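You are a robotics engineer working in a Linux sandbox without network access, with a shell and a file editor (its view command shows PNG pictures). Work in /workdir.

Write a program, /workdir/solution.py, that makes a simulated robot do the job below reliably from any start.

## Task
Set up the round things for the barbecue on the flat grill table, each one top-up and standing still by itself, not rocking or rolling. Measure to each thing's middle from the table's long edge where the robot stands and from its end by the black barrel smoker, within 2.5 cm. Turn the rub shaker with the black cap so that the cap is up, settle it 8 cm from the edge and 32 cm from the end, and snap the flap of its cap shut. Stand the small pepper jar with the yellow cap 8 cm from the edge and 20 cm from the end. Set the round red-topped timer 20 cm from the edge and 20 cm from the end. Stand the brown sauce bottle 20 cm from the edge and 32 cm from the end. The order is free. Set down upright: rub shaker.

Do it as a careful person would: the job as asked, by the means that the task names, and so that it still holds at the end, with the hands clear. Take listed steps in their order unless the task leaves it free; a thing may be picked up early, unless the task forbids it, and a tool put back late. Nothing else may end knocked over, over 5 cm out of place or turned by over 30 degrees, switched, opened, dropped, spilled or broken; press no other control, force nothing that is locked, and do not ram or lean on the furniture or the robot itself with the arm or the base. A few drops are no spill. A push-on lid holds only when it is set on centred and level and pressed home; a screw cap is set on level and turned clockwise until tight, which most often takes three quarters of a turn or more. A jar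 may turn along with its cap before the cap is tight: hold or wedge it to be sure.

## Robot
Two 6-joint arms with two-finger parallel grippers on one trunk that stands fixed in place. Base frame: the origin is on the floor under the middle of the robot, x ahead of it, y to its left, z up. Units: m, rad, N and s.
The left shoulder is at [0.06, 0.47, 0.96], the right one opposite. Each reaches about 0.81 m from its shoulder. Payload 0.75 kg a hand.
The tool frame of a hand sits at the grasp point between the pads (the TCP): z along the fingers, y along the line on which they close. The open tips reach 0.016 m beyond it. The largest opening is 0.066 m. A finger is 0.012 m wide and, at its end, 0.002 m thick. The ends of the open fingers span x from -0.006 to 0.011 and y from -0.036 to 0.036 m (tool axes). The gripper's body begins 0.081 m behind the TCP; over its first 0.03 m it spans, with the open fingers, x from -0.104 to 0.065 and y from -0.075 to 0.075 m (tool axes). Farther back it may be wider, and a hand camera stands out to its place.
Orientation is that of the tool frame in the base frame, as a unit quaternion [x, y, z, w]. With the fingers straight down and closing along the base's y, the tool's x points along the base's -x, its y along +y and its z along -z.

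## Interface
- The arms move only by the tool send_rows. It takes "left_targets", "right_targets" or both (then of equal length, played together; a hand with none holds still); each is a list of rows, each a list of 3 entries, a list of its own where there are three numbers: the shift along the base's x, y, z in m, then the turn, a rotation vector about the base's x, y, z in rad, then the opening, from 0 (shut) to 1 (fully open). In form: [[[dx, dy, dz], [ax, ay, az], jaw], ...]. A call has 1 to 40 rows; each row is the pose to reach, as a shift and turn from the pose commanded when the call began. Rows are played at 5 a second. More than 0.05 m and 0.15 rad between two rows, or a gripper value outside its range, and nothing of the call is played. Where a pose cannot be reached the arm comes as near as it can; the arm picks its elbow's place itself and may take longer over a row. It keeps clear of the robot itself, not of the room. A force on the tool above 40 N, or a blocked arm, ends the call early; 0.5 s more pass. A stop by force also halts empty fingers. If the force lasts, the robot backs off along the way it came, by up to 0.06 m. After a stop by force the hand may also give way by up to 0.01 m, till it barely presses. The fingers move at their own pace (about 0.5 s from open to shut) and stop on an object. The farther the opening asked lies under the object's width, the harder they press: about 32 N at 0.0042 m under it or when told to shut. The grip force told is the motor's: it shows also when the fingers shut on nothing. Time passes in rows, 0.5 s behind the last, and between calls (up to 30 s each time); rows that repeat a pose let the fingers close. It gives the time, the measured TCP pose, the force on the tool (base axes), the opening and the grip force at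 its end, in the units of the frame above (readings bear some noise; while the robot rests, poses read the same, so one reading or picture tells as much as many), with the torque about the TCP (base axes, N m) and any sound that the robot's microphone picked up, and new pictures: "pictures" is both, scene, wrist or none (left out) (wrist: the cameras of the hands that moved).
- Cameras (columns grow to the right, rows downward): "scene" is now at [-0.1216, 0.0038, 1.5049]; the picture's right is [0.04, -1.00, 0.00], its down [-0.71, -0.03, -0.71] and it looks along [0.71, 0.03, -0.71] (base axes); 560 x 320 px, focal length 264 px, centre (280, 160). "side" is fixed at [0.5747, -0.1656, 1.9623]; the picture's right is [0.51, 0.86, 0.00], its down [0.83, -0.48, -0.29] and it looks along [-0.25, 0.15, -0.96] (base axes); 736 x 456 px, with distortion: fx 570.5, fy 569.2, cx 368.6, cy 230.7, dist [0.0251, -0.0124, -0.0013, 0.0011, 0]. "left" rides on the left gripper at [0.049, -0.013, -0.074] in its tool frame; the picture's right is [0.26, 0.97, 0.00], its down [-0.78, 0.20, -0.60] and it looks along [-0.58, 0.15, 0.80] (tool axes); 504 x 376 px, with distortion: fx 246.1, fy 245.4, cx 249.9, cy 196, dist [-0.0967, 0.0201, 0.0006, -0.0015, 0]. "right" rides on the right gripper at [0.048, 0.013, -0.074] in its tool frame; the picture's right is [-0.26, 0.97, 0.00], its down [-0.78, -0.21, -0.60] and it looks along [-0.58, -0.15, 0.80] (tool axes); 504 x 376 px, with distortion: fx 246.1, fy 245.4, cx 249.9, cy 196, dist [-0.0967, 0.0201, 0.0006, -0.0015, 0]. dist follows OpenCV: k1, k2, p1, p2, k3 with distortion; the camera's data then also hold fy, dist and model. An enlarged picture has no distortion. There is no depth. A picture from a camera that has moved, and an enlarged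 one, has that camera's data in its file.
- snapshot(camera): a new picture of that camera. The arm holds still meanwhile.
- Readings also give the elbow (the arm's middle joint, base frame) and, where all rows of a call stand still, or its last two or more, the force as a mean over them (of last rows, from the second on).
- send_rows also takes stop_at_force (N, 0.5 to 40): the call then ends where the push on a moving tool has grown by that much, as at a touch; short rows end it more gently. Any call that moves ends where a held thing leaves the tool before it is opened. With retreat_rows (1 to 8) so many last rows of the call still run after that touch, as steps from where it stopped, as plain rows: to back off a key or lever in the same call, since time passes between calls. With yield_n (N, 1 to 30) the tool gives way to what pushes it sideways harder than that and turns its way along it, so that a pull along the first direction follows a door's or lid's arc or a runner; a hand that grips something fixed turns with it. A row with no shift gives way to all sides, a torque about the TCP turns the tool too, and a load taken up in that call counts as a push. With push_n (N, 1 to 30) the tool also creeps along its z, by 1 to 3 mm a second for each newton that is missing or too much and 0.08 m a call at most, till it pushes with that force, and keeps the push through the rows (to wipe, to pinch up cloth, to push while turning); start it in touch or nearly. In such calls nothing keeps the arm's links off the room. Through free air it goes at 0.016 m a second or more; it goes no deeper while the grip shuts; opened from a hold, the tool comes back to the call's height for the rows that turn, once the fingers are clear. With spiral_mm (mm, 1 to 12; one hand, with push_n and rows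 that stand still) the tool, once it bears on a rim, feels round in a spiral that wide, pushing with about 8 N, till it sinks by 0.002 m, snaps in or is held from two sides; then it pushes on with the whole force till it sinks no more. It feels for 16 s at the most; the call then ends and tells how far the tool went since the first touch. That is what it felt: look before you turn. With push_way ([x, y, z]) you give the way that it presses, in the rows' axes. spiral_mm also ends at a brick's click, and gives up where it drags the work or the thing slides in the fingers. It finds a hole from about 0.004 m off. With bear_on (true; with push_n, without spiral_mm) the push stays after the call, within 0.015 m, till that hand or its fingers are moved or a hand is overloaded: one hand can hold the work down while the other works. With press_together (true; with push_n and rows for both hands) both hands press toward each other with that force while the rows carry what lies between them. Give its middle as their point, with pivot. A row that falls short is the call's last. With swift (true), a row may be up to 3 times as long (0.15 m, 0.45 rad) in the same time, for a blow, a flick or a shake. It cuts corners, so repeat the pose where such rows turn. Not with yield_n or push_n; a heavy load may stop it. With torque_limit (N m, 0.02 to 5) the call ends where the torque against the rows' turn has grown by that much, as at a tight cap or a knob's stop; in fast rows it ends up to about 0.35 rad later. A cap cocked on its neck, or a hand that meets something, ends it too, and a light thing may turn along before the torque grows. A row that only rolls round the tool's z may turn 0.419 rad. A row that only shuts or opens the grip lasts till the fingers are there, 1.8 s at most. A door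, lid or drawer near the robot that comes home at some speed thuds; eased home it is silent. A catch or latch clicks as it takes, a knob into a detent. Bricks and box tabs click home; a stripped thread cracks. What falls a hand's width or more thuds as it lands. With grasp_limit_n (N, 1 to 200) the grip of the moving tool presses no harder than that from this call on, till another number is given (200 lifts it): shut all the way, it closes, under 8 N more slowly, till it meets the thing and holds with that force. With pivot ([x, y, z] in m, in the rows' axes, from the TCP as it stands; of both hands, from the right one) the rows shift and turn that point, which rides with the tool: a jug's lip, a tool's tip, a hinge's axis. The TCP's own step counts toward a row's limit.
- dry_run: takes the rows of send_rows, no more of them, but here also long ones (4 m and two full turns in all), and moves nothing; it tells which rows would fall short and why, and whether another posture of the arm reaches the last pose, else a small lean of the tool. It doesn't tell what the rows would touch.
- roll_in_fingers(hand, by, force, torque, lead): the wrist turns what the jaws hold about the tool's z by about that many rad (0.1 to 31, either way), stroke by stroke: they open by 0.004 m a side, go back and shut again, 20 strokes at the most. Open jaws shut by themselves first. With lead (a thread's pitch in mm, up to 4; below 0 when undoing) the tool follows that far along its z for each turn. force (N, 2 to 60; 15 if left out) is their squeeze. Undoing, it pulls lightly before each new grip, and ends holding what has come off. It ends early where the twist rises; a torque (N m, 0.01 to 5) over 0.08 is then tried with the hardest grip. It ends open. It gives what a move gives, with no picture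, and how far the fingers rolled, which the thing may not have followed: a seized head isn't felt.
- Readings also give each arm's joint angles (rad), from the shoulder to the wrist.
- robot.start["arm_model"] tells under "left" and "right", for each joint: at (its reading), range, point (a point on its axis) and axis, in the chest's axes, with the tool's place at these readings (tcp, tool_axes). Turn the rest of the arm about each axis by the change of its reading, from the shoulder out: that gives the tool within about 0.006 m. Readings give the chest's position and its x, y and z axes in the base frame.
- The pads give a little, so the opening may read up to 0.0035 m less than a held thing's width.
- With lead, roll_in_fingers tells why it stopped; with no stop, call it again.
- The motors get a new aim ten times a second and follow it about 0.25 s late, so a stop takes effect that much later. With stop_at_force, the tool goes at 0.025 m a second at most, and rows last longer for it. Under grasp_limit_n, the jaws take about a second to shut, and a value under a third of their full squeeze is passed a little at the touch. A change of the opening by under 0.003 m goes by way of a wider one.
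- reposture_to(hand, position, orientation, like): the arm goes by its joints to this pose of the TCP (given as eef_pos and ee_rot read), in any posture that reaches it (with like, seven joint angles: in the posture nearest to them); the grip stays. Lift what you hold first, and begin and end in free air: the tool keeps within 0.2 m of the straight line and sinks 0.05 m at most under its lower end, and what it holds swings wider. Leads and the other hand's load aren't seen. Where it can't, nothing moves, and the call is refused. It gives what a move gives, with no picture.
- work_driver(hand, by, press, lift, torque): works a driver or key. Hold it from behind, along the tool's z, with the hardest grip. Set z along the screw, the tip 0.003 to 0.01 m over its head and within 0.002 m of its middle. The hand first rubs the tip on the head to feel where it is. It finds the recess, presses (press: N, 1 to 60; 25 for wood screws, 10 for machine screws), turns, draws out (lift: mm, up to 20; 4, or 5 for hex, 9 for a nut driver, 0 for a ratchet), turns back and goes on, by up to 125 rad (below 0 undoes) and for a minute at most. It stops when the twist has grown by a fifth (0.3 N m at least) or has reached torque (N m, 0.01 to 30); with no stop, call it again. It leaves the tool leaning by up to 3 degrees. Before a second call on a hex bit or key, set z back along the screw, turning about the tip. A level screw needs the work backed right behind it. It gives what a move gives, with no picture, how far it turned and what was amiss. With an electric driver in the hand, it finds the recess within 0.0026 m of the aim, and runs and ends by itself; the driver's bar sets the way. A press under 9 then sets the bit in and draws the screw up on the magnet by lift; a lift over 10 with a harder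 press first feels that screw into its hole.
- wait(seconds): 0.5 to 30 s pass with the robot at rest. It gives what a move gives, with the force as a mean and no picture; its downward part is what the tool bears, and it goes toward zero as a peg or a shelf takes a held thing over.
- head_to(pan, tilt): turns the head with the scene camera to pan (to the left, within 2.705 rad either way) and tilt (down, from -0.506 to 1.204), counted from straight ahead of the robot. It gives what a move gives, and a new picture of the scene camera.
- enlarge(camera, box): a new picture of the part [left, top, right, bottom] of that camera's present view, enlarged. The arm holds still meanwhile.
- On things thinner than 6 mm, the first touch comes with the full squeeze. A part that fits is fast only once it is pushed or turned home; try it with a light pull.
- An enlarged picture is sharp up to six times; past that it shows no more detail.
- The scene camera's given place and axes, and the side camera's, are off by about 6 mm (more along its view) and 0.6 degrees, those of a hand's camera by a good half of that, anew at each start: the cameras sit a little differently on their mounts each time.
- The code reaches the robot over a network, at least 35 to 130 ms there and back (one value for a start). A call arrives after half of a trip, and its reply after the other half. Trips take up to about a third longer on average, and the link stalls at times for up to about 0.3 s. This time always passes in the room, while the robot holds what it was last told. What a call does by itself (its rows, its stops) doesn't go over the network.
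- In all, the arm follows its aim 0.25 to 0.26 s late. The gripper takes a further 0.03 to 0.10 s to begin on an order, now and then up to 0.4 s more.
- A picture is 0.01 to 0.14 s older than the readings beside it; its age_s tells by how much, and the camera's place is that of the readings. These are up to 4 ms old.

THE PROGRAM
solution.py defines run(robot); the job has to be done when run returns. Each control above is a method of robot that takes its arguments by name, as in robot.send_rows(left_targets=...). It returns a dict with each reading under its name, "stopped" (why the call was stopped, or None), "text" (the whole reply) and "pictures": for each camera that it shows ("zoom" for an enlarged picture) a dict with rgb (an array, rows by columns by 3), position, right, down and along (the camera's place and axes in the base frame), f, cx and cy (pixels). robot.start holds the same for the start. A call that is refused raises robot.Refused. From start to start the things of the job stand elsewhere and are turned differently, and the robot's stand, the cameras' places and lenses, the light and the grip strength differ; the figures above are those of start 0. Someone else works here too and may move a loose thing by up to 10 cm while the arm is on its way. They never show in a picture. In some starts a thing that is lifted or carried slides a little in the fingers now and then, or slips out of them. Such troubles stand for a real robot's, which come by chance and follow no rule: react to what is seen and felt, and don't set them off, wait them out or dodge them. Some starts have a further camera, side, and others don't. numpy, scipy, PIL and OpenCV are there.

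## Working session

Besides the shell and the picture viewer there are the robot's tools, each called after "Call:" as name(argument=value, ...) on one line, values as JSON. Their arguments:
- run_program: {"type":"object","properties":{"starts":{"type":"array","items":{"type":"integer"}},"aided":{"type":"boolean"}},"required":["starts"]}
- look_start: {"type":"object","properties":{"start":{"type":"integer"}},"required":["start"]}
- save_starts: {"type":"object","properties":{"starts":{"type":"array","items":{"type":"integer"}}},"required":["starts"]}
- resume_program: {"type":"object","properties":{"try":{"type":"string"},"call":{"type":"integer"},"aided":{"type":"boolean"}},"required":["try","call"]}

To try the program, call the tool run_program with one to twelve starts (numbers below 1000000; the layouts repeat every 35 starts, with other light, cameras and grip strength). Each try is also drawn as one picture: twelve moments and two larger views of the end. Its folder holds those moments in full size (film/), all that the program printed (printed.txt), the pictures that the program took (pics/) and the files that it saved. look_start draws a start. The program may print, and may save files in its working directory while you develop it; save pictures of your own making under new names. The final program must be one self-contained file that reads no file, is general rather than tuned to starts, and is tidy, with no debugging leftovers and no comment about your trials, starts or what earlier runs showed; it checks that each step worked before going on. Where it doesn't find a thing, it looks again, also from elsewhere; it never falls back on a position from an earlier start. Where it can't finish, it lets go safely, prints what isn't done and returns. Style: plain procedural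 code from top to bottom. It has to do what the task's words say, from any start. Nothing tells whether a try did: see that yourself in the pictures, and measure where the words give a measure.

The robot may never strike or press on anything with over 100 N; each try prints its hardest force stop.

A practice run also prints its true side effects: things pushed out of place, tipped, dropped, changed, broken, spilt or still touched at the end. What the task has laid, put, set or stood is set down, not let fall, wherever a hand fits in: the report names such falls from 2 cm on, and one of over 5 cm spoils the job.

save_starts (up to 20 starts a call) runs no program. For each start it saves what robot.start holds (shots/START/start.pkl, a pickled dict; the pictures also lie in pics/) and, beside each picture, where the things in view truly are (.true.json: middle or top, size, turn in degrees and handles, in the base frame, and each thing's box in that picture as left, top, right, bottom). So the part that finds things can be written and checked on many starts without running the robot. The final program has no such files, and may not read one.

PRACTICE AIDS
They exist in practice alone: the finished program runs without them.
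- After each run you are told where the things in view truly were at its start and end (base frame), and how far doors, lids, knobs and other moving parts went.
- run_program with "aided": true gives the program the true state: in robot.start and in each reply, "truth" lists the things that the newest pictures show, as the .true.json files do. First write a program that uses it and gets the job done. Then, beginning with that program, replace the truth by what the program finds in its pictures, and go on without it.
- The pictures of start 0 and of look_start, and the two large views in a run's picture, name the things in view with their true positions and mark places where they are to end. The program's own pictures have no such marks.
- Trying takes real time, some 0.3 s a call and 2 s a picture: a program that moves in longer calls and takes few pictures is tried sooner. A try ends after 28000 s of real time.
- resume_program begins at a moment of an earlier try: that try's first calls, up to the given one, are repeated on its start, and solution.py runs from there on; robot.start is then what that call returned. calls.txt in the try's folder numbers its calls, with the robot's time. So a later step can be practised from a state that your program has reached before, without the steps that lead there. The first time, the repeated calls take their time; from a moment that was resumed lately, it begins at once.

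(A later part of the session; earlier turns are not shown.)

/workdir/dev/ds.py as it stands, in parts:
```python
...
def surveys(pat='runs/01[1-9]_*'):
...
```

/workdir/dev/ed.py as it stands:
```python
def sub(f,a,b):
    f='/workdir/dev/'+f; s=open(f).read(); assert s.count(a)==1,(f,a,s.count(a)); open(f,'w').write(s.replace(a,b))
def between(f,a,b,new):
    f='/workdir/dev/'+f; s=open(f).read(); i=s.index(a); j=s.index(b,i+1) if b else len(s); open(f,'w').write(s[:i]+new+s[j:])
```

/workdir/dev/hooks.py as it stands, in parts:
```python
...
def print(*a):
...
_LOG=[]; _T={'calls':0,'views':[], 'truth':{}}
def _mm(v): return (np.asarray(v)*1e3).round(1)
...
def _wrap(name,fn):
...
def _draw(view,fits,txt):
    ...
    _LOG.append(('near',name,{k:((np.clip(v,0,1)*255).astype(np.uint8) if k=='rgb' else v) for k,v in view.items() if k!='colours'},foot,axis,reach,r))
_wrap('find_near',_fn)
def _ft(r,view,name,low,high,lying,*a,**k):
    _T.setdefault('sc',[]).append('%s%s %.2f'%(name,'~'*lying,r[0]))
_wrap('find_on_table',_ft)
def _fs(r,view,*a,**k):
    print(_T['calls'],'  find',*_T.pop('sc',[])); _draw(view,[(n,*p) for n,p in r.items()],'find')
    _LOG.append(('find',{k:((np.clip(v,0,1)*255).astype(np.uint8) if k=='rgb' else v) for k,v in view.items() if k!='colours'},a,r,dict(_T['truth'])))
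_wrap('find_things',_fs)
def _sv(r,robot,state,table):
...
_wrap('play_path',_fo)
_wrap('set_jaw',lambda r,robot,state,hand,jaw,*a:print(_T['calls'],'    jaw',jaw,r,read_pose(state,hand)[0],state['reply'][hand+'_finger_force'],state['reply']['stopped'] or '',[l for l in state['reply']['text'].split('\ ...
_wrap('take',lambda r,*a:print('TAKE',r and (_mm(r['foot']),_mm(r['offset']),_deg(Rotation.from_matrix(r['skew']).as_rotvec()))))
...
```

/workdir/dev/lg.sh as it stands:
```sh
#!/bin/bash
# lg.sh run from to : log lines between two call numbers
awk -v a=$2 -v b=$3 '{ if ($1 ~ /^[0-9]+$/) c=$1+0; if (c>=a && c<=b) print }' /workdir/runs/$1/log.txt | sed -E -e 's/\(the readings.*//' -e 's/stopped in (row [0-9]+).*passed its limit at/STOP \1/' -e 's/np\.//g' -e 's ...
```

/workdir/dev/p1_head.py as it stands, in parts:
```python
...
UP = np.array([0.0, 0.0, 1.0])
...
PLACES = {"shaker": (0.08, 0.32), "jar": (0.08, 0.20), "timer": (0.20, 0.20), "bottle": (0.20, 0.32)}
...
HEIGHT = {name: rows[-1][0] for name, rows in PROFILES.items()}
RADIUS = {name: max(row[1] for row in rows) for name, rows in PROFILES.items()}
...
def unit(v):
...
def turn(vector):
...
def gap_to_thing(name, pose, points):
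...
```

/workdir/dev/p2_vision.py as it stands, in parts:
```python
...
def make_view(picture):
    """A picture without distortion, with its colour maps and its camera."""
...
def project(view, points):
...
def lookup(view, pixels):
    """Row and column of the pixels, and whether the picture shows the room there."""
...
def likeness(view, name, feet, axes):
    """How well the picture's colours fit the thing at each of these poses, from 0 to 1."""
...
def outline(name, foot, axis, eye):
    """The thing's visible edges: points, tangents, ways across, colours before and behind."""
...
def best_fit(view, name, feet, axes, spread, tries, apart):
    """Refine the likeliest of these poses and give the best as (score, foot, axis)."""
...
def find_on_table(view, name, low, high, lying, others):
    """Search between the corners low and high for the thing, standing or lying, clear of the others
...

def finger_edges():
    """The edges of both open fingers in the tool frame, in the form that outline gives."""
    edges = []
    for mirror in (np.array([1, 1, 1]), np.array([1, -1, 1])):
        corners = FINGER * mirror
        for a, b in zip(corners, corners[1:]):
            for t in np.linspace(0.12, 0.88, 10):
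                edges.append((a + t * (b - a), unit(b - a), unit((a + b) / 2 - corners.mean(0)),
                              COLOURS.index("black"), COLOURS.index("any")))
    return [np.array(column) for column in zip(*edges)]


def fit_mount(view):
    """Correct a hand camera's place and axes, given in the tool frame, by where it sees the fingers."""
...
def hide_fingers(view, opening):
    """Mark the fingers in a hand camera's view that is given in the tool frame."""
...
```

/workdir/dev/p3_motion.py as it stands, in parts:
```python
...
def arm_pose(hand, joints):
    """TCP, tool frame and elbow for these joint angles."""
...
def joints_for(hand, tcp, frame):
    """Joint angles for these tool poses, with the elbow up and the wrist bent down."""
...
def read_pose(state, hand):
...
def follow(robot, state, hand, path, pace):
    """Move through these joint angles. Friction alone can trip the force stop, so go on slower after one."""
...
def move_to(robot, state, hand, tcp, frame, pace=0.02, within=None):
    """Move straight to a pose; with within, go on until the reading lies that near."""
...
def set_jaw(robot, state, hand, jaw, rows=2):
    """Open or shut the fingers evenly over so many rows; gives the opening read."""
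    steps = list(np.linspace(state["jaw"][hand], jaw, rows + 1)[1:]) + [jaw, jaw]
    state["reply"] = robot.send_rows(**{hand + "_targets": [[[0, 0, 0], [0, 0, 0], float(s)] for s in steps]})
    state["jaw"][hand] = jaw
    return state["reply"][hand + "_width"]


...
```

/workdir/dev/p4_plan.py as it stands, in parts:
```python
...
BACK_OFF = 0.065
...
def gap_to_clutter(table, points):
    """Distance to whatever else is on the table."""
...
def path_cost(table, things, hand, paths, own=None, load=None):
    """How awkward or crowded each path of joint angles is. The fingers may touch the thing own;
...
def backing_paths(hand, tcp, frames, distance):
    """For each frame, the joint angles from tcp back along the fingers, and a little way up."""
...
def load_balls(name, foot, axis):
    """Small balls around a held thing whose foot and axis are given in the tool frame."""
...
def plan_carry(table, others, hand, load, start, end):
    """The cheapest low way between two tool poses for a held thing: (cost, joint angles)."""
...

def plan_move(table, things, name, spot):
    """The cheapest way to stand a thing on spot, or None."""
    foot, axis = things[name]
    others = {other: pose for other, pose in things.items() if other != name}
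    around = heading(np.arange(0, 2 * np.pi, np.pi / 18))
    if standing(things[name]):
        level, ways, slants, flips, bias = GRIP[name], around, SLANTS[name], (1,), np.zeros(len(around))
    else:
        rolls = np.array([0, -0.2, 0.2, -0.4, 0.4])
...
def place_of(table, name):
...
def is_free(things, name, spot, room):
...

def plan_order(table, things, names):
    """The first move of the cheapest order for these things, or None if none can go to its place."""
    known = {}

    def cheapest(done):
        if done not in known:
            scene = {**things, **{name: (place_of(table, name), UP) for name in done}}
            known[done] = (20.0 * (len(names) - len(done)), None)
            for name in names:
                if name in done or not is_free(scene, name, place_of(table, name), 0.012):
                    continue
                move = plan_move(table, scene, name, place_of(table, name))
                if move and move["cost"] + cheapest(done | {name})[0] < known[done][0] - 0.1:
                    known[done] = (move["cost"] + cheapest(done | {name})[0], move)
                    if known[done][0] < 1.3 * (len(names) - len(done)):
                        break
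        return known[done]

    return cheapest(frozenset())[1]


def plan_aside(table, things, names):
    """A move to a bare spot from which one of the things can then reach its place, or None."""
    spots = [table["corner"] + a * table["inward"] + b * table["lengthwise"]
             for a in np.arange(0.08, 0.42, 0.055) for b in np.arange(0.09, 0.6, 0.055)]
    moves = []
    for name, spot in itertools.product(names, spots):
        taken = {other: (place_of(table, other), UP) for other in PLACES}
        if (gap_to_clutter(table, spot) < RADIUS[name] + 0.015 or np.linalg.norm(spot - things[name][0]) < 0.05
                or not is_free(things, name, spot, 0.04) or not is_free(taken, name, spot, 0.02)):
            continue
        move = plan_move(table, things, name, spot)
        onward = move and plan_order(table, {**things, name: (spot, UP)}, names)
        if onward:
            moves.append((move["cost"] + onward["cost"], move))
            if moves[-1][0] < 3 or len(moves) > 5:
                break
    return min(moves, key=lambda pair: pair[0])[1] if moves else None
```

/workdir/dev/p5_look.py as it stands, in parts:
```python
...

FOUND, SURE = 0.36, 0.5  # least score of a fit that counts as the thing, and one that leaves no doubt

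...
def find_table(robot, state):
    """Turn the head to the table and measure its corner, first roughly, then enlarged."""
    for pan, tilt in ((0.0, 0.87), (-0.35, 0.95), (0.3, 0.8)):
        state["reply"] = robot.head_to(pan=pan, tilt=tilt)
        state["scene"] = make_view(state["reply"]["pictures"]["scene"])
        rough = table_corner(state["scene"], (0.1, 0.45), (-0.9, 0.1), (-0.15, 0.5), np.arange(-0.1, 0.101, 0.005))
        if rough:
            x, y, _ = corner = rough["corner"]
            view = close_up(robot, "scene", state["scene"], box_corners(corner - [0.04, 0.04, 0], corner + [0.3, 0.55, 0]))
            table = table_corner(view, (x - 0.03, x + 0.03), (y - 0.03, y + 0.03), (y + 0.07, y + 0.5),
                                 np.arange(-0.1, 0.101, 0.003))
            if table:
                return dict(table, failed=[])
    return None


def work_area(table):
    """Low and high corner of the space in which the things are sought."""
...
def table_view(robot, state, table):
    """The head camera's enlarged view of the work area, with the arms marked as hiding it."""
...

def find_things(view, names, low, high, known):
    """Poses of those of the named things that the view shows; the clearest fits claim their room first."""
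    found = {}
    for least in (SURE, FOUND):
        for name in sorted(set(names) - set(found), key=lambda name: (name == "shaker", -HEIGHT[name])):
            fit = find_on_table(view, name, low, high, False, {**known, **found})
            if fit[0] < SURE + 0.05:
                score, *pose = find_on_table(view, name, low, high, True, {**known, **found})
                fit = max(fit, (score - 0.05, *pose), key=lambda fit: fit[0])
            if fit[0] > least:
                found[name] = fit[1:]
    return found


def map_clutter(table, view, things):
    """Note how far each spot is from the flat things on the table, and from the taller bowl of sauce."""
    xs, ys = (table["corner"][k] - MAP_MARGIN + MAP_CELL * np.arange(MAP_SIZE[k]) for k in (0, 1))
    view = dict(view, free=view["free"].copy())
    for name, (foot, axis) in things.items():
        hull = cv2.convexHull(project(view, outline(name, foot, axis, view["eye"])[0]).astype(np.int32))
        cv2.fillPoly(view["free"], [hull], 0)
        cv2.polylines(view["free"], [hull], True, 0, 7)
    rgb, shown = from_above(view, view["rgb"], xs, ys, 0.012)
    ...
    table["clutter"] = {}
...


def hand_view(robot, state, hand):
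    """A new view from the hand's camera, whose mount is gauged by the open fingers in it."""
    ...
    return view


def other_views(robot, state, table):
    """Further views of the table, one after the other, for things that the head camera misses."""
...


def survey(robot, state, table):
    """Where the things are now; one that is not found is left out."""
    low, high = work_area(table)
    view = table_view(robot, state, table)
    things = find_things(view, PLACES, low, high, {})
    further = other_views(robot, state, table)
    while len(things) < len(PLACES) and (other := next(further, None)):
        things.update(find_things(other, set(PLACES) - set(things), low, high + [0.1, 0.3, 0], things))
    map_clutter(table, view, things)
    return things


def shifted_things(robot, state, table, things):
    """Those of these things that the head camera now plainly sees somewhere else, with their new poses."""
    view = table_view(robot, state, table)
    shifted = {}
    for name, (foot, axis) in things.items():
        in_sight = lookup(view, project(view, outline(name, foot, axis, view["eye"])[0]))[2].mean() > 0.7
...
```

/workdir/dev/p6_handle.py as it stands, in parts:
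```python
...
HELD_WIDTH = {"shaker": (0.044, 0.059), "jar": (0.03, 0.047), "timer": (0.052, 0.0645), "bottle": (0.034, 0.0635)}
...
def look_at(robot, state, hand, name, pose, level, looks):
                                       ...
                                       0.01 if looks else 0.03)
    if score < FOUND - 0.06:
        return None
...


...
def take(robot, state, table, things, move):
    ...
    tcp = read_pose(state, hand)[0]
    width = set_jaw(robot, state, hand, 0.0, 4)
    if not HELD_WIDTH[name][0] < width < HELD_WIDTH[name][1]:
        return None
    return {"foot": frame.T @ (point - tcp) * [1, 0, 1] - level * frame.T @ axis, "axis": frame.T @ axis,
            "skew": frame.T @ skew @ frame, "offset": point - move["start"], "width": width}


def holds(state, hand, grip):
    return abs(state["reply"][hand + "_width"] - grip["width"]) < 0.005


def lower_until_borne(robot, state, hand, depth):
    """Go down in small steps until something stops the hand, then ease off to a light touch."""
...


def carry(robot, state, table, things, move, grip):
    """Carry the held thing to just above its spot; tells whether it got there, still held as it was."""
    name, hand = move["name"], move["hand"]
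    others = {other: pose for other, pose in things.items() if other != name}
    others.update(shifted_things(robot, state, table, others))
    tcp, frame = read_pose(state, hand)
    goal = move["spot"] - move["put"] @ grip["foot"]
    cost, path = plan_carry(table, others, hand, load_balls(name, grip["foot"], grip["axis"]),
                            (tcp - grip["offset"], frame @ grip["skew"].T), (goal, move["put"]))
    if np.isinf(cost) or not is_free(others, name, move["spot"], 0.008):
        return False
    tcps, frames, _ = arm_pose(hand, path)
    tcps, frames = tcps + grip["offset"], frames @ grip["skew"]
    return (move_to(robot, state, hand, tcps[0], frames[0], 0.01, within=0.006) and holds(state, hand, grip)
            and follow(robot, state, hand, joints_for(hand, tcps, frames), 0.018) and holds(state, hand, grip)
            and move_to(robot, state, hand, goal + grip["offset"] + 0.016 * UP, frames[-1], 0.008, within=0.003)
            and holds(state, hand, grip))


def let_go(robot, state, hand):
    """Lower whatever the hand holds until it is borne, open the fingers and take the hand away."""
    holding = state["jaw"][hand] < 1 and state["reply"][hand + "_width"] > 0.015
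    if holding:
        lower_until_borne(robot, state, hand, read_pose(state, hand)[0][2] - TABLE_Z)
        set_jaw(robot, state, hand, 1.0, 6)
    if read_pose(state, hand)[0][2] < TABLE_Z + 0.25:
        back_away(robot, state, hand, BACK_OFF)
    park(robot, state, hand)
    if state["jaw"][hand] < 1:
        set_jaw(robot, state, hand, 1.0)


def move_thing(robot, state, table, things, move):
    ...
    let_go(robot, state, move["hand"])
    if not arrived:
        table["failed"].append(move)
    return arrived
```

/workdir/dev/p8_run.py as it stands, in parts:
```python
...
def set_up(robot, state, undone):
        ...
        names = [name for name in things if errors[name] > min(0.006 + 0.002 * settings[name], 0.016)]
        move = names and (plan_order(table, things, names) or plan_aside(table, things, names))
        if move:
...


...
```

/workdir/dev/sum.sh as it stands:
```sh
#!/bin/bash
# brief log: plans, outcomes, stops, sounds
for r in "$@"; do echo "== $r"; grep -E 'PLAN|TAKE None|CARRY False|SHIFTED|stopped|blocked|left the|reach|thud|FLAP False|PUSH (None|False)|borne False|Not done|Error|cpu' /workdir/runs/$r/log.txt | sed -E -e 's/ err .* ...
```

```bash
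cd /workdir; W=170 dev/lg.sh 016_start1 82 116; echo ......; W=170 dev/lg.sh 016_start1 186 194; echo; echo START3; grep -n "PLAN shaker" runs/016_start3/log.txt | head -3; awk '/PLAN shaker/{c++} c==1' runs/016_start3/log.txt | grep -A22 'jaw 0' | cut -c1-170 | head -40
```

```text
83 near bottle 0.40 vs expected [0.8 -1.5 -2.6] axis [0.009 -0.042 0.999]
 merged [0.6636 0.1093 0.96 ] [2.1 -0.3 0.9]
84 mv l [0.619 0.115 0.9746] err [-1.2 -2. -1.5] lat -2.2 0.5deg F [-13.8, 10.8, 2.0] w 0.0659 
86 near bottle 0.38 vs expected [-2.4 0.7 -2.8] axis [0.016 -0.043 0.999]
 merged [0.6621 0.1097 0.9581] [2.1 -0.5 1. ]
87 mv l [0.629 0.116 0.9698] err [0.2 0.5 -0.6] lat 0.5 0.2deg F [-14.3, 11.2, 2.9] w 0.0659 
88 mv l [0.6615 0.1089 0.9565] err [-0.6 -0.8 -1.6] lat -0.9 0.2deg F [-16.3, 10.5, 2.9] w 0.0659 
 TRUTH sauce bottle ((0.656, 0.099, 0.893), 0
89 jaw 0.0 0.0559 [0.662 0.109 0.9566] 26.5 
TAKE (([144.9, -0. , 53. ]), ([-5.7, 1.3, 2. ]), ([-1.6, -0.2, 1.7]))
 TRUTH sauce bottle ((0.655, 0.101, 0.896), 1
91 mv l [0.6615 0.1093 0.9579] err [-0.9 -0.2 -23.2] lat -1.3 2.1deg F [-0.3, -0.6, -12.4] w 0.0559 
 TRUTH sauce bottle ((0.66, 0.1, 0.919), 1
92 mv l [0.6651 0.11 0.9806] err [2.7 0.5 -0.5] lat 0.9 0.0deg F [1.3, -2.7, -13.6] w 0.0559 
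 TRUTH sauce bottle ((0.477, -0.043, 0.897), 14
 TRUTH sauce flip lid ((0.478, -0.066, 0.992), None, 0.4)
93 mv l [0.4509 -0.051 1.0002] err [-0.6 2.1 19.1] lat 2.8 1.7deg F [-7.4, 22.1, 0.2] w 0.0147 
CARRY False
 TRUTH sauce bottle ((0.4, -0.034, 0.906), 18
 TRUTH sauce flip lid ((0.415, -0.059, 0.999), None, 0.6)
94 mv l [0.3888 -0.0443 1.0115] err [-0.9 -1.9 -9. ] lat -2.3 0.9deg F [9.2, -23.6, -7.3] w 0.0147 
 SOUND ['heard: thud']
 TRUTH sauce bottle ((0.428, 0.512, 0.83), 89
 TRUTH sauce flip lid ((0.51, 0.564, 0.832), None, 0.0)
95 mv l [0.3351 0.4521 1.208 ] err [34.8 -17.9 50. ] lat -17.9 17.2deg F [-8.4, 3.6, -10.1] w 0.0 stopped in row 24 (left hand): the held thing left the tool; the command
 TRUTH sauce bottle ((0.424, 0.518, 0.83), 90
96 jaw 1.0 0.0659 [0.3349 0.452 1.2083] 0.1 
97 find bottle 0.31 bottle~ 0.30 jar 0.58 timer 0.65 shaker 0.20 shaker~ 0.69 bottle 0.31 bottle~ 0.30
98 find bottle 0.33 bottle~ 0.64
98 SURVEY {'jar': ([-7.4, -2.8], True_), 'timer': ([-1.8, -2.0], True_), 'shaker': ([153.6, 258.2], False_), 'bottle': ([-108.9, 532.1], False_)}
PLAN shaker/l c2.9 sl0.40 az-1>-120 [0.3367 -0.0549 0.8 ]
100 mv l [0.366 0.2043 0.9574] err [0.6 -0.4 -3.3] lat 0.4 2.4deg F [2.2, -1.1, 6.7] w 0.0659 
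102 near shaker 0.62 vs expected [-6.8 2.7 -0. ] axis [-1. 0.029 0.012]
 merged [0.4115 0.2076 0.8311] [-0. 0. -0.9]
103 mv l [0.3803 0.2096 0.9036] err [-0.9 1.7 -1.5] lat -1.7 0.4deg F [0.5, -1.6, 6.3] w 0.0659 
105 near shaker 0.59 vs expected [2.1 -1.8 -0. ] axis [-1. 0.027 0.012]
 merged [0.4133 0.2047 0.8313] [1. 0.2 -0.9]
106 mv l [0.3951 0.2052 0.8754] err [-0.4 0.3 0.6] lat -0.3 0.3deg F [-9.0, 8.8, 2.3] w 0.0659 
108 near shaker 0.57 vs expected [2.2 -1.2 -0. ] axis [-1. 0.018 0.016]
 merged [0.4149 0.2031 0.8314] [1.8 0.5 -0.7]
109 mv l [0.4011 0.2042 0.8657] err [-0.2 1. 0.9] lat -1.0 0.2deg F [-8.6, 7.1, 2.9] w 0.0659 
110 mv l [0.4146 0.2034 0.8323] err [-0.3 0.3 0.9] lat -0.3 0.2deg F [-9.4, 7.2, 4.7] w 0.0659 
 TRUTH rub shaker ((0.417, 0.195, 0.834), 90
111 jaw 0.0 0.0519 [0.4161 0.2027 0.8321] 26.1 
TAKE (([66.3, -0. , 29. ]), ([-3.4, -1. , 0.3]), ([1.4, -0.5, 1.4]))
 TRUTH rub shaker ((0.411, 0.194, 0.834), 89
113 mv l [0.4167 0.2025 0.875 ] err [0.6 -0.2 3.8] lat 0.1 0.4deg F [6.3, -5.5, 2.3] w 0.0 stopped in row 7 (left hand): the held thing left the tool; the commanded pose 
CARRY False
114 mv l [0.3918 0.2003 0.933 ] err [-0.4 -1.1 -2.2] lat 1.2 0.8deg F [1.1, -0.1, -8.6] w 0.0 
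116 mv l [0.3032 0.4698 1.1645] err [2.9 -0.2 6.5] lat -0.2 2.7deg F [1.1, -1.7, 4.1] w 0.0 
......
186 mv l [0.4287 0.5168 0.8696] err [-0.5 -2.2 0. ] lat -1.6 0.3deg F [2.7, 2.2, 5.2] w 0.0659 
187 mv l [0.4283 0.5187 0.8701] err [-0.9 -0.3 0.5] lat 0.2 0.3deg F [-13.7, -3.1, -0.6] w 0.0659 
188 mv l [0.4229 0.5147 0.835 ] err [0.9 0.3 0.4] lat -0.2 0.2deg F [1.0, 0.2, 4.4] w 0.0659 
 TRUTH sauce bottle ((0.425, 0.517, 0.83), 90
189 jaw 0.0 0.059 [0.4232 0.5145 0.8335] 25.7 
TAKE (([97.7, 0. , 25.3]), ([-10.2, -16.3, 0.1]), ([-0.5, -0.3, 1.1]))
 TRUTH sauce bottle ((0.42, 0.513, 0.83), 90
191 mv l [0.4229 0.5141 0.8774] err [-0.3 -0.4 3.4] lat -0.2 0.4deg F [1.1, -0.5, -6.5] w 0.0 
CARRY False
192 mv l [0.4227 0.5141 0.8781] err [-12.7 -7.5 -62.6] lat 0.1 0.0deg F [-0.8, 0.3, 1.2] w 0.0 stopped in row 1 (left hand): the held thing left the tool; the commanded p
193 mv l [0.3045 0.4727 1.1605] err [4.2 2.7 2.5] lat 2.7 0.8deg F [10.8, 2.1, 8.9] w 0.0 
194 jaw 1.0 0.0659 [0.3044 0.4727 1.1605] 0.0 

START3
89:PLAN shaker/l c3.5 sl0.40 az-1>-140 [0.2733 0.0394 0.8   ]
76     jaw 0.0 0.0504 [0.3663 0.2914 0.8281] 21.4  
TAKE (array([66.3, -0. , 28.2]), array([ 9.4, -0.5,  0.4]), array([4.2, 0.4, 7.8]))
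      TRUTH barbecue rub shaker ((0.368, 0.293, 0.87), 55, None)
      TRUTH shaker flap ((0.305, 0.292, 0.922), None, 62.4)
78     mv l [0.364  0.2918 0.871 ] err [-2.3  0.4 -1.3] lat -0.0 0.9deg F [2.6, -0.2, -10.4] w 0.0525  
      TRUTH barbecue rub shaker ((0.28, 0.025, 0.918), 26, None)
      TRUTH shaker flap ((0.315, 0.047, 0.989), None, 62.5)
79     mv l [0.2847 0.0394 0.9107] err [ 1.9  0.4 -3.8] lat 0.3 2.1deg F [-13.2, 12.0, 1.6] w 0.0528  
      TRUTH barbecue rub shaker ((0.279, 0.025, 0.894), 27, None)
      TRUTH shaker flap ((0.314, 0.049, 0.965), None, 62.4)
80     mv l [0.2829 0.0398 0.8873] err [ 0.1  0.8 -1.2] lat -0.8 0.6deg F [1.0, -1.2, 4.4] w 0.0528  
CARRY True
      TRUTH barbecue rub shaker ((0.279, 0.026, 0.891), 27, None)
81     mv l [0.2833 0.0405 0.8843] err [0.4 0.7 1. ] lat -0.3 0.2deg F [1.9, -1.4, 4.0] w 0.0528  
      TRUTH barbecue rub shaker ((0.278, 0.025, 0.887), 27, None)
82     mv l [0.2822 0.0397 0.8806] err [-0.7 -0.1  0.3] lat -0.3 0.2deg F [-0.8, 3.2, 3.6] w 0.0528  
      TRUTH barbecue rub shaker ((0.28, 0.025, 0.883), 27, None)
83     mv l [0.2832 0.0398 0.8767] err [0.3 0.  0.1] lat 0.2 0.7deg F [2.9, -1.8, 3.6] w 0.0528  
      TRUTH barbecue rub shaker ((0.28, 0.024, 0.881), 27, None)
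84     mv l [0.2836 0.039  0.8742] err [ 0.7 -0.8  1.5] lat 1.2 0.6deg F [-9.1, 5.9, 3.4] w 0.0528  
      TRUTH barbecue rub shaker ((0.278, 0.024, 0.875), 27, None)
85     mv l [0.2823 0.0395 0.869 ] err [-0.6 -0.3 -1.2] lat -0.2 0.6deg F [-10.9, 10.1, 4.6] w 0.0528  
      TRUTH barbecue rub shaker ((0.281, 0.024, 0.871), 26, None)
--
106     jaw 0.0 0.0593 [0.5476 0.1194 0.9489] 22.0  
TAKE (array([107.6,   0. , 112.4]), array([ 6.8, -4.1, -6.6]), array([-2.8,  2.7,  4.9]))
      TRUTH barbecue sauce bottle ((0.552, 0.124, 0.958), 1, None)
108     mv l [0.5501 0.1192 1.0138] err [  2.3  -0.2 -17. ] lat -0.1 1.9deg F [1.7, -1.0, -13.0] w 0.0588  
      TRUTH barbecue sauce bottle ((0.553, 0.123, 0.975), 3, None)
109     mv l [0.5491 0.1187 1.0303] err [ 1.3 -0.7 -0.5] lat 0.3 0.8deg F [19.7, -13.3, -1.2] w 0.0588  
      TRUTH barbecue sauce bottle ((0.397, 0.039, 0.978), 2, None)
110     mv l [0.3973 0.0357 1.0362] err [-1.6  0.8  4.5] lat -0.0 0.7deg F [10.2, -13.5, -4.9] w 0.0588  
      TRUTH barbecue rub shaker ((0.334, 0.037, 0.828), 90, None)
      TRUTH shaker flap ((0.386, 0.102, 0.824), None, 67.3)
      TRUTH barbecue sauce bottle ((0.402, 0.041, 0.916), 5, None)
111     mv l [0.3984 0.0394 0.9754] err [-0.9  3.7 10.4] lat 3.1 1.4deg F [-0.2, -1.9, 2.8] w 0.0588  
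      TRUTH barbecue rub shaker ((0.323, 0.046, 0.828), 90, None)
      TRUTH barbecue sauce bottle ((0.4, 0.04, 0.904), 3, None)
112     mv l [0.3991 0.037  0.9632] err [-0.2  1.3 -1.8] lat 0.7 0.9deg F [-10.1, 14.6, -5.6] w 0.0585  
CARRY True
```

```bash
cd /workdir; (timeout 500 python3 dev/t17.py bottle 'runs/01[56]_*' > /tmp/b.txt 2>&1 &) ; timeout 250 python3 dev/t17.py jar 'runs/01[56]_*'; timeout 250 python3 dev/t17.py timer 'runs/01[56]_*'; cat /tmp/b.txt
```

```text
015_start0 1 st 0.62  alt 0.55 false 0.21 0.8s
015_start0 3 st 0.59  alt 0.52 false 0.18 0.9s
015_start0 4 st 0.60  alt 0.52 false 0.12 0.7s
015_start0 5 st 0.59  alt 0.52 false 0.17 0.9s
015_start0 6 st 0.59  alt 0.51 false 0.18 0.7s
015_start0 7 st 0.59  alt 0.49 false 0.17 0.5s
015_start13 1 st 0.62  alt 0.52 false 0.37 0.8s
015_start13 3 st 0.60  alt 0.51 false 0.37 0.9s
015_start13 4 st 0.59  alt 0.50 false 0.36 0.8s
015_start13 5 st 0.59  alt 0.49 false 0.37 0.8s
015_start13 7 st 0.59  alt 0.49 false 0.37 0.7s
015_start2 1 st 0.58  alt 0.59 false 0.30 0.6s
015_start2 3 st 0.57  alt 0.56 false 0.30 0.7s
015_start2 4 st 0.58  alt 0.55 false 0.33 0.6s
015_start2 5 st 0.57  alt 0.54 false 0.30 1.0s
015_start2 6 st 0.57  alt 0.54 false 0.30 0.8s
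015_start2 7 st 0.57  alt 0.54 false 0.31 0.8s
015_start9 1 st 0.61  alt 0.62 false 0.38 0.9s
015_start9 2 st 0.59  alt 0.49 false 0.37 0.7s
015_start9 4 st 0.59  alt 0.56 false 0.37 0.9s
015_start9 5 st 0.59  alt 0.56 false 0.37 1.0s
015_start9 6 st 0.59  alt 0.56 false 0.38 0.8s
015_start9 7 st 0.59  alt 0.56 false 0.37 0.9s
016_start1 1 st 0.60  alt 0.54 false 0.29 0.9s
016_start1 4 st 0.58  alt 0.55 false 0.30 0.7s
016_start1 5 st 0.58  alt 0.55 false 0.28 0.8s
016_start1 6 st 0.58  alt 0.55 false 0.29 0.7s
016_start1 7 st 0.58  alt 0.54 false 0.29 0.7s
016_start1 8 st 0.58  alt 0.55 false 0.29 0.6s
016_start1 9 st 0.58  alt 0.55 false 0.28 0.5s
016_start1 10 st 0.58  alt 0.54 false 0.28 0.7s
016_start1 11 st 0.58  alt 0.54 false 0.30 0.7s
016_start12 1 st 0.56  alt 0.54 false 0.28 0.7s
016_start12 3 st 0.59  alt 0.53 false 0.16 0.7s
016_start12 4 st 0.59  alt 0.53 false 0.10 0.7s
016_start12 5 st 0.59  alt 0.53 false 0.16 0.7s
016_start12 6 st 0.58  alt 0.52 false 0.10 0.6s
016_start12 7 st 0.58  alt 0.52 false 0.15 0.8s
016_start3 1 st 0.60  alt 0.55 false 0.23 0.9s
016_start3 3 st 0.57  alt 0.52 false 0.13 0.6s
016_start3 4 st 0.56  alt 0.51 false 0.14 0.6s
016_start3 5 st 0.57  alt 0.51 false 0.12 0.6s
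016_start4 1 st 0.61  alt 0.53 false 0.32 0.8s
016_start4 2 st 0.59  alt 0.48 false 0.31 0.5s
016_start4 5 st 0.59  alt 0.52 false 0.30 0.8s
016_start4 6 st 0.59  alt 0.52 false 0.31 0.7s
016_start4 7 st 0.59  alt 0.52 false 0.31 0.8s
016_start4 9 st 0.59  alt 0.51 false 0.35 0.8s
016_start6 1 st 0.61  alt 0.58 false 0.36 0.8s
016_start6 2 st 0.59  alt 0.48 false 0.31 0.5s
016_start6 4 st 0.59  alt 0.55 false 0.31 0.6s
016_start6 5 st 0.58  alt 0.55 false 0.36 0.7s
016_start6 6 st 0.58  alt 0.55 false 0.35 0.7s
016_start6 7 st 0.58  alt 0.55 false 0.35 0.6s
016_start7 1 st 0.63  alt 0.57 false 0.32 0.7s
016_start7 3 st 0.61  alt 0.56 false 0.32 0.9s
016_start7 4 st 0.61  alt 0.55 false 0.35 0.8s
016_start7 5 st 0.61  alt 0.55 false 0.31 0.6s
016_start7 6 st 0.60  alt 0.55 false 0.32 0.7s
016_start7 7 st 0.60  alt 0.55 false 0.32 0.9s
016_start7 9 st 0.60  alt 0.55 false 0.32 0.7s
ly 0 61 true/alt/false/-/time pct 0,10,50,100
 [[0.56, 0.57, 0.59, 0.63], [0.48, 0.5, 0.54, 0.62], [0.1, 0.15, 0.31, 0.38], [0.46, 0.57, 0.72, 0.99]]
015_start2 1 st 0.66  alt 0.54 false 0.42 1.1s
016_start1 1 st 0.64  alt 0.53 false 0.43 1.1s
016_start1 2 st 0.63  alt 0.56 false 0.43 1.1s
016_start12 1 st 0.65  alt 0.55 false 0.39 1.1s
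016_start4 1 st 0.66  alt 0.55 false 0.40 1.1s
016_start4 3 st 0.66  alt 0.57 false 0.40 1.1s
016_start7 1 st 0.66  alt 0.55 false 0.43 1.2s
ly 0 61 true/alt/false/-/time pct 0,10,50,100
 [[0.62, 0.64, 0.66, 0.69], [0.31, 0.34, 0.44, 0.57], [0.38, 0.39, 0.41, 0.43], [0.81, 0.92, 1.14, 1.41]]
015_start13 5 st 0.45  alt 0.34 false 0.32 0.9s
015_start13 7 st 0.46  alt 0.35 false 0.32 0.9s
016_start1 5 ly 0.29 WRONG alt 0.29 false 0.29 0.9s
016_start1 6 ly 0.29 WRONG alt 0.29 false 0.29 1.0s
016_start1 7 ly 0.28 WRONG alt 0.29 false 0.29 0.6s
016_start1 8 ly 0.28 WRONG alt 0.29 false 0.29 1.1s
016_start1 9 ly 0.29 WRONG alt 0.30 false 0.30 1.0s
016_start1 11 st 0.51  alt 0.40 false 0.29 1.0s
ly 0 44 true/alt/false/-/time pct 0,10,50,100
 [[0.45, 0.51, 0.54, 0.64], [0.28, 0.29, 0.35, 0.52], [0.28, 0.29, 0.31, 0.43], [0.67, 0.74, 0.94, 1.14]]
ly 1 5 true/alt/false/-/time pct 0,10,50,100
 [[0.28, 0.28, 0.29, 0.29], [0.29, 0.29, 0.29, 0.3], [0.29, 0.29, 0.29, 0.3], [0.57, 0.69, 0.98, 1.06]]
```

```bash
cd /workdir/dev; python3 - <<'E'
from ed import *
# ---- survey with trust
sub('p5_look.py','FOUND, SURE = 0.36, 0.5  # least score of a fit that counts as the thing, and one that leaves no doubt',
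'''# Least scores of a fit: where a thing is expected, anywhere on the table, and beyond doubt.
SEEN, FOUND, SURE = 0.3, 0.44, 0.5''')
sub('p5_look.py','return dict(table, failed=[])','return dict(table, last={}, failed=[])')
between('p5_look.py','def find_things(','def map_clutter(','''def trust(table, name, foot, axis):
    """A bonus for the pose that the thing last had, less a penalty for each grasp that failed there."""
    last_foot, last_axis = table["last"].get(name, (foot, -axis))
    failures = sum(move["name"] == name and np.linalg.norm(move["start"] - foot - move["level"] * axis) < 0.015
                   for move in table["failed"])
    return 0.08 * (np.linalg.norm(last_foot - foot) < 0.02 and last_axis @ axis > 0.9) - 0.1 * failures


def find_things(view, table, low, high, known, least):
    """Poses of the things that are not yet known and that the view shows between low and high."""
    found = {}
    for name in sorted(set(PLACES) - set(known), key=lambda name: (name == "shaker", -HEIGHT[name])):
        best = 0.0
        for lying in (False, True):
            score, foot, axis = find_on_table(view, name, low, high, lying, {
                other: pose for other, pose in {**known, **found}.items() if other != name})
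            bias = trust(table, name, foot, axis) if score else 0
            if score + max(bias, 0) > least and score + bias - 0.08 * lying > best:
                best, found[name] = score + bias, (foot, axis)
            if best > SURE + 0.05:
                break
    return found


''')
between('p5_look.py','def survey(','def shifted_things(','''def survey(robot, state, table):
    """Where the things are now; one that is not found is left out."""
    low, high = work_area(table)
    views, further = [table_view(robot, state, table)], other_views(robot, state, table)
    things = find_things(views[0], table, low, high, {}, SURE)
    high = high + [0.1, 0.3, 0]
    while len(things) < len(PLACES) and (view := next(further, None)):
        views.append(view)
        things.update(find_things(view, table, low, high, things, SURE))
    for view in views:
        things.update(find_things(view, table, low, high, things, FOUND))
    table["last"].update(things)
    map_clutter(table, views[0], things)
    return things


''')
between('p5_look.py','def shifted_things(',None,'''def shifted_things(robot, state, table, things, held=None):
    """Those of the things that the head camera now plainly sees somewhere else, with their new poses."""
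    view = table_view(robot, state, table)
    shifted = {}
    for name, (foot, axis) in things.items():
        in_sight = lookup(view, project(view, outline(name, foot, axis, view["eye"])[0]))[2].mean() > 0.7
        if name != held and in_sight and likeness(view, name, foot[None], axis[None])[0] < 0.45:
            others = {other: pose for other, pose in things.items() if other != name}
            pose = find_things(view, table, foot - 0.2, foot + 0.2, others, FOUND).get(name)
            if pose and np.linalg.norm(pose[0] - foot) > 0.015:
                shifted[name] = pose
    return shifted


''')
between('p5_look.py','def hand_view(','def other_views(','''def tool_view(robot, state, hand):
    """A new view from the hand's camera, given in the tool frame; the open fingers in it gauge its mount."""
    view = make_view(robot.snapshot(camera=hand)["pictures"][hand])
    tcp, frame = read_pose(state, hand)
    view["eye"], view["axes"] = frame.T @ (view["eye"] - tcp), view["axes"] @ frame
    if state["jaw"][hand] == 1:
        state["mounts"][hand].append(fit_mount(view))
    eyes, axes, quality = (np.array(column) for column in zip(*state["mounts"][hand]))
    weights = np.maximum(quality, 0.01) ** 8
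    view["eye"] = np.average(eyes, axis=0, weights=weights)
    view["axes"] = Rotation.from_matrix(axes).mean(weights).as_matrix()
    hide_fingers(view, state["reply"][hand + "_width"])
    return view


def hand_view(robot, state, hand):
    view, (tcp, frame) = tool_view(robot, state, hand), read_pose(state, hand)
    return dict(view, eye=tcp + frame @ view["eye"], axes=view["axes"] @ frame.T)


''')
sub('p6_handle.py','if score < FOUND - 0.06:','if score < SEEN:')
sub('p2_vision.py','def finger_edges():','''def find_held(view, name, foot, axis, reach):
    """Search a view in the tool frame for a held thing that may have slid by reach, and turned, between the pads."""
    angle, along, aside = np.mgrid[-1:1:27j, -1:1:19j, -1:1:5j].reshape(3, -1, 1) * reach
    turns = turn(20 * angle * [0, 1, 0])
    feet = turns @ (foot + along * axis + aside / 4 * np.cross(axis, [0, 1, 0]))[..., None]
    return best_fit(view, name, feet[..., 0], turns @ axis, [0.01, 0.002, 0.01, 0.03, 0.1, 0.03], 5, reach / 4)


def finger_edges():''')
E
grep -n "find_things\|FOUND\|SURE" p*.py hooks.py
```

```text
p5_look.py:4:SEEN, FOUND, SURE = 0.3, 0.44, 0.5
p5_look.py:79:def find_things(view, table, low, high, known, least):
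p5_look.py:90:            if best > SURE + 0.05:
p5_look.py:153:    things = find_things(views[0], table, low, high, {}, SURE)
p5_look.py:157:        things.update(find_things(view, table, low, high, things, SURE))
p5_look.py:159:        things.update(find_things(view, table, low, high, things, FOUND))
p5_look.py:173:            pose = find_things(view, table, foot - 0.2, foot + 0.2, others, FOUND).get(name)
hooks.py:39:_wrap('find_things',_fs)
```

```bash
cd /workdir/dev; python3 - <<'E'
from ed import *
sub('p5_look.py','''        best = 0.0
        for lying in (False, True):
            score, foot, axis = find_on_table(view, name, low, high, lying, {
                other: pose for other, pose in {**known, **found}.items() if other != name})
''','''        best, others = 0.0, {**known, **found}
        for lying in (False, True):
            score, foot, axis = find_on_table(view, name, low, high, lying, others)
''')
between('p6_handle.py','def holds(','def lower_until_borne(','''def holds(state, hand, name):
    return HELD_WIDTH[name][0] < state["reply"][hand + "_width"] < HELD_WIDTH[name][1]


def has_slid(robot, state, hand, name, grip):
    """Look at the held thing. If it has slid or turned in the fingers, bring grip up to date and tell so."""
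    view, pose = tool_view(robot, state, hand), (grip["foot"], grip["axis"])
    stayed, moved = find_held(view, name, *pose, 0.002), find_held(view, name, *pose, 0.045)
    score, foot, axis = moved if moved[0] > stayed[0] + 0.04 else stayed
    foot, axis = foot * [1, 0, 1], unit(axis * [1, 0, 1])
    slid = score > SEEN and (np.linalg.norm(axis - pose[1]) > 0.1
                             or abs(foot @ axis - pose[0] @ pose[1]) > 0.008)
    if slid:
        grip.update(foot=foot, axis=axis)
    return slid


''')
sub('p6_handle.py','''    width = set_jaw(robot, state, hand, 0.0, 4)
    if not HELD_WIDTH[name][0] < width < HELD_WIDTH[name][1]:
        return None
''','''    set_jaw(robot, state, hand, 0.0, 4)
    if not holds(state, hand, name):
        return None
''')
sub('p6_handle.py',''', "offset": point - move["start"], "width": width}''',''', "offset": point - move["start"]}''')
sub('p3_motion.py','''over so many rows; gives the opening read."""''','''over so many rows."""''')
sub('p3_motion.py','''    return state["reply"][hand + "_width"]
''','')
between('p6_handle.py','def carry(','def let_go(','''def carry(robot, state, table, things, move, grip):
    """Carry the held thing to just above its spot, and set it right again if it slides on the way.

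    Tells whether it got there.
    """
    name, hand = move["name"], move["hand"]
    things = {**things, **shifted_things(robot, state, table, things, name)}
    others = {other: pose for other, pose in things.items() if other != name}
    tcp, frame = read_pose(state, hand)
    going = (is_free(others, name, move["spot"], 0.008)
             and move_to(robot, state, hand, tcp + 0.025 * UP, frame, 0.01, within=0.006))
    for leg in range(4):
        if not (going and holds(state, hand, name)):
            break
        if not has_slid(robot, state, hand, name, grip) and leg > 0:
            return True
        tcp, frame = read_pose(state, hand)
        cost, path, goal = plan_put(table, others, move, grip, (tcp - grip["offset"], frame @ grip["skew"].T))
        if np.isinf(cost):
            break
        tcps, frames, _ = arm_pose(hand, path)
        tcps, frames = tcps + grip["offset"], frames @ grip["skew"]
        going = (move_to(robot, state, hand, tcps[0], frames[0], 0.01, within=0.006) and holds(state, hand, name)
                 and follow(robot, state, hand, joints_for(hand, tcps, frames), 0.018) and holds(state, hand, name)
                 and move_to(robot, state, hand, goal + grip["offset"] + 0.016 * UP, frames[-1], 0.008, within=0.003))
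    return False


''')
sub('p6_handle.py','''    holding = state["jaw"][hand] < 1 and state["reply"][hand + "_width"] > 0.015
    if holding:
''','''    if state["jaw"][hand] < 1 and state["reply"][hand + "_width"] > 0.003:
''')
sub('p6_handle.py','''    if not arrived:
        table["failed"].append(move)
''','''    if arrived:
        table["last"][move["name"]] = (move["spot"], UP)
    else:
        table["failed"].append(move)
''')
sub('p4_plan.py','def plan_move(','''def plan_put(table, others, move, grip, start):
    """The cheapest way from the tool pose start to stand the thing as it is held: (cost, joint angles, TCP)."""
    name, hand, axis = move["name"], move["hand"], move["put"] @ grip["axis"]
    upright = turn(unit(np.cross(axis, UP)) * np.arccos(min(axis[2], 1))) @ move["put"]
    twists = np.arange(-17, 18) * np.pi / 18
    frames = turn(twists[:, None] * UP) @ upright
    goals = move["spot"] - frames @ grip["foot"]
    costs = np.abs(twists) + path_cost(table, {**others, name: (move["spot"], UP)}, hand,
                                       backing_paths(hand, goals[:, None], frames, BACK_OFF), name)
    load, options = load_balls(name, grip["foot"], grip["axis"]), []
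    for i in np.argsort(costs)[:5]:
        cost, path = plan_carry(table, others, hand, load, start, (goals[i], frames[i]))
        options.append((costs[i] + cost, path, goals[i]))
    return min(options, key=lambda option: option[0])


def plan_move(''')
between('p4_plan.py','def plan_order(',None,'''def plan_order(table, things, names):
    """The cheapest order in which to place these things: its cost, its first move and the things left over."""
    known = {}

    def cheapest(left):
        if left not in known:
            scene = {**things, **{name: (place_of(table, name), UP) for name in set(names) - left}}
            known[left] = (20.0 * len(left), None, left)
            for name in names:
                if name not in left or not is_free(scene, name, place_of(table, name), 0.012):
                    continue
                move = plan_move(table, scene, name, place_of(table, name))
                if move:
                    cost, _, over = cheapest(left - {name})
                    if move["cost"] + cost < known[left][0] - 0.1:
                        known[left] = (move["cost"] + cost, move, over)
                if known[left][0] < 1.3 * len(left):
                    break
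        return known[left]

    return cheapest(frozenset(names))


def bare_spots(table, things, name):
    """Spots clear of everything, the places included, on which the thing can wait; the nearest first."""
    spots = [table["corner"] + a * table["inward"] + b * table["lengthwise"]
             for a in np.arange(0.08, 0.42, 0.055) for b in np.arange(0.09, 0.66, 0.055)]
    places = {other: (place_of(table, other), UP) for other in PLACES}
    return sorted((spot for spot in spots if gap_to_clutter(table, spot) > RADIUS[name] + 0.015
                   and np.linalg.norm(spot - things[name][0]) > 0.05
                   and is_free(things, name, spot, 0.04) and is_free(places, name, spot, 0.02)),
                  key=lambda spot: np.linalg.norm(spot - things[name][0]))


def plan_aside(table, things, names, stuck):
    """A move of a stuck thing to a bare spot after which fewer are stuck, or None."""
    moves = []
    for name in sorted(stuck):
        for spot in bare_spots(table, things, name):
            move = plan_move(table, things, name, spot)
            if move:
                cost, _, over = plan_order(table, {**things, name: (spot, UP)}, names)
                moves += [(move["cost"] + cost, move)] if len(over) < len(stuck) else []
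            if len(moves) > 3:
                break
    return min(moves, key=lambda pair: pair[0])[1] if moves else None


def plan_room(table, things, stuck):
    """A move that takes a neighbour away from a thing that is hemmed in, or None."""
    for name in sorted(stuck):
        if not plan_move(table, {name: things[name]}, name, place_of(table, name)):
            continue
        gaps = {other: gap_to_thing(name, things[name], foot + 0.03 * UP) for other, (foot, _) in things.items()}
        for other in sorted(set(things) - {name}, key=gaps.get):
            for spot in bare_spots(table, things, other) if gaps[other] < 0.14 else []:
                move = gap_to_thing(name, things[name], spot) > 0.16 and plan_move(table, things, other, spot)
                if move and move["cost"] < 8:
                    return move
    return None


def plan_next(table, things, names):
    """The next move towards standing these things on their places, or None."""
    _, move, stuck = plan_order(table, things, names)
    return plan_aside(table, things, names, stuck) or plan_room(table, things, stuck) or move


''')
sub('p8_run.py','move = names and (plan_order(table, things, names) or plan_aside(table, things, names))','move = plan_next(table, things, names)')
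sub('hooks.py',"_wrap('find_near',_fn)","""_wrap('find_near',_fn)
def _fh(r,view,name,foot,axis,reach):
    print(_T['calls'],'   held',name,'%.2f'%r[0],'turn %.1f'%np.degrees(np.cross(axis,r[2])[1]),'slide %.1f'%_mm(r[1]@r[2]-foot@axis),'aside %.1f'%_mm(np.cross(r[1],r[2])[1]-np.cross(foot,axis)[1]))
    if reach>.01:
        _draw(view,[(name,r[1],r[2])],'held %s %.2f'%(name,r[0]))
        _LOG.append(('held',name,{k:((np.clip(v,0,1)*255).astype(np.uint8) if k=='rgb' else v) for k,v in view.items() if k!='colours'},foot,axis,dict(_T['truth']),r))
_wrap('find_held',_fh)
_wrap('has_slid',lambda r,*a:r and print('SLID'))""")
sub('hooks.py',"a,r,dict(_T['truth'])))\n_wrap('find_things'","(set(PLACES)-set(a[3]),a[1],a[2]),r,dict(_T['truth'])))\n_wrap('find_things'")
sub('hooks.py',"def _fs(r,view,*a,**k):\n","def _fs(r,view,*a,**k):\n    if 'sc' not in _T: return\n")
sub('hooks.py',"print(_T['calls'],'    jaw',jaw,r,","print(_T['calls'],'    jaw',jaw,state['reply'][hand+'_width'],")
sub('sum.sh',"PLAN|","PLAN|SLID|")
E
./build.sh; cd ..; cat > dev/t19.py <<'E'
from ds import *
# planner on logged surveys: normal and boxed-in
for run,k,v,a,r,T in surveys('runs/016_start3'):
    pass
txt=open('runs/016_start3/log.txt').read(); print(txt[:330]); print(r,T)
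E
python3 dev/t19.py
```

```text
1418 solution.py
1     mv l [0.3005 0.4712 1.1575] err [ 0.2  1.2 -0.5] lat 1.2 0.7deg F [-0.2, -1.1, 7.3] w 0.066  
TABLE {'corner': array([ 0.1927, -0.2805,  0.8   ]), 'inward': array([ 1.   , -0.002,  0.   ]), 'lengthwise': array([ 0.002,  1.   , -0.   ]), 'failed': []}
4   find bottle 0.58 jar 0.60 timer 0.65 shaker 0.25 shaker~ 0.70
4 SURVE
{'bottle': (array([0.3955, 0.0332, 0.8   ]), array([-0.0023,  0.0029,  1.    ])), 'jar': (array([ 0.278, -0.077,  0.8  ]), array([-0.0005,  0.0012,  1.    ])), 'timer': (array([ 0.3928, -0.0841,  0.8   ]), array([-0.0006, -0.0001,  1.    ])), 'shaker': (array([0.264 , 0.0006, 0.8289]), array([ 0.6531,  0.7571, -0.0165]))} {'barbecue rub shaker': ((0.315, 0.053, 0.827), 90, None), 'grill table front': ((), None, None), 'shaker flap': ((0.37, 0.115, 0.822), None, 67.3), 'spice jar': ((0.285, -0.076, 0.85), 0, None), 'kitchen timer': ((0.399, -0.083, 0.817), 0, None), 'barbecue sauce bottle': ((0.403, 0.036, 0.893), 0, None), 'black sifter cap': ((0.354, 0.098, 0.827), 90, None), 'dinner plate': ((0.36, 0.26, 0.812), 0, None), 'smoker lid': ((0.599, -0.561, 0.872), None, -0.0), 'dial': ((0.399, -0.083, 0.848), None, 0.0), 'sauce flip lid': ((0.403, 0.035, 0.991), None, -0.0), 'lid': ((0.285, -0.076, 0.894), 0, None), 'tongs': ((0.518, -0.136, 0.815), 0, None), 'steel sauce bowl': ((0.69, 0.065, 0.826), 0, None), 'pounded pork cutlet': ((0.626, -0.136, 0.807), None, None), 'ham slice': ((0.737, -0.087, 0.803), None, None), 'white prep tray': ((0.735, -0.14, 0.808), 0, None), 'Swiss cheese slice': ((0.737, -0.195, 0.803), None, None), 'bacon rasher': ((0.82, -0.14, 0.803), None, None), 'bacon-wrapped pork roll': ((0.688, 0.534, 0.843), None, None), 'clear zip bag': ((0.716, 0.537, 0.82), None, None)}
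```

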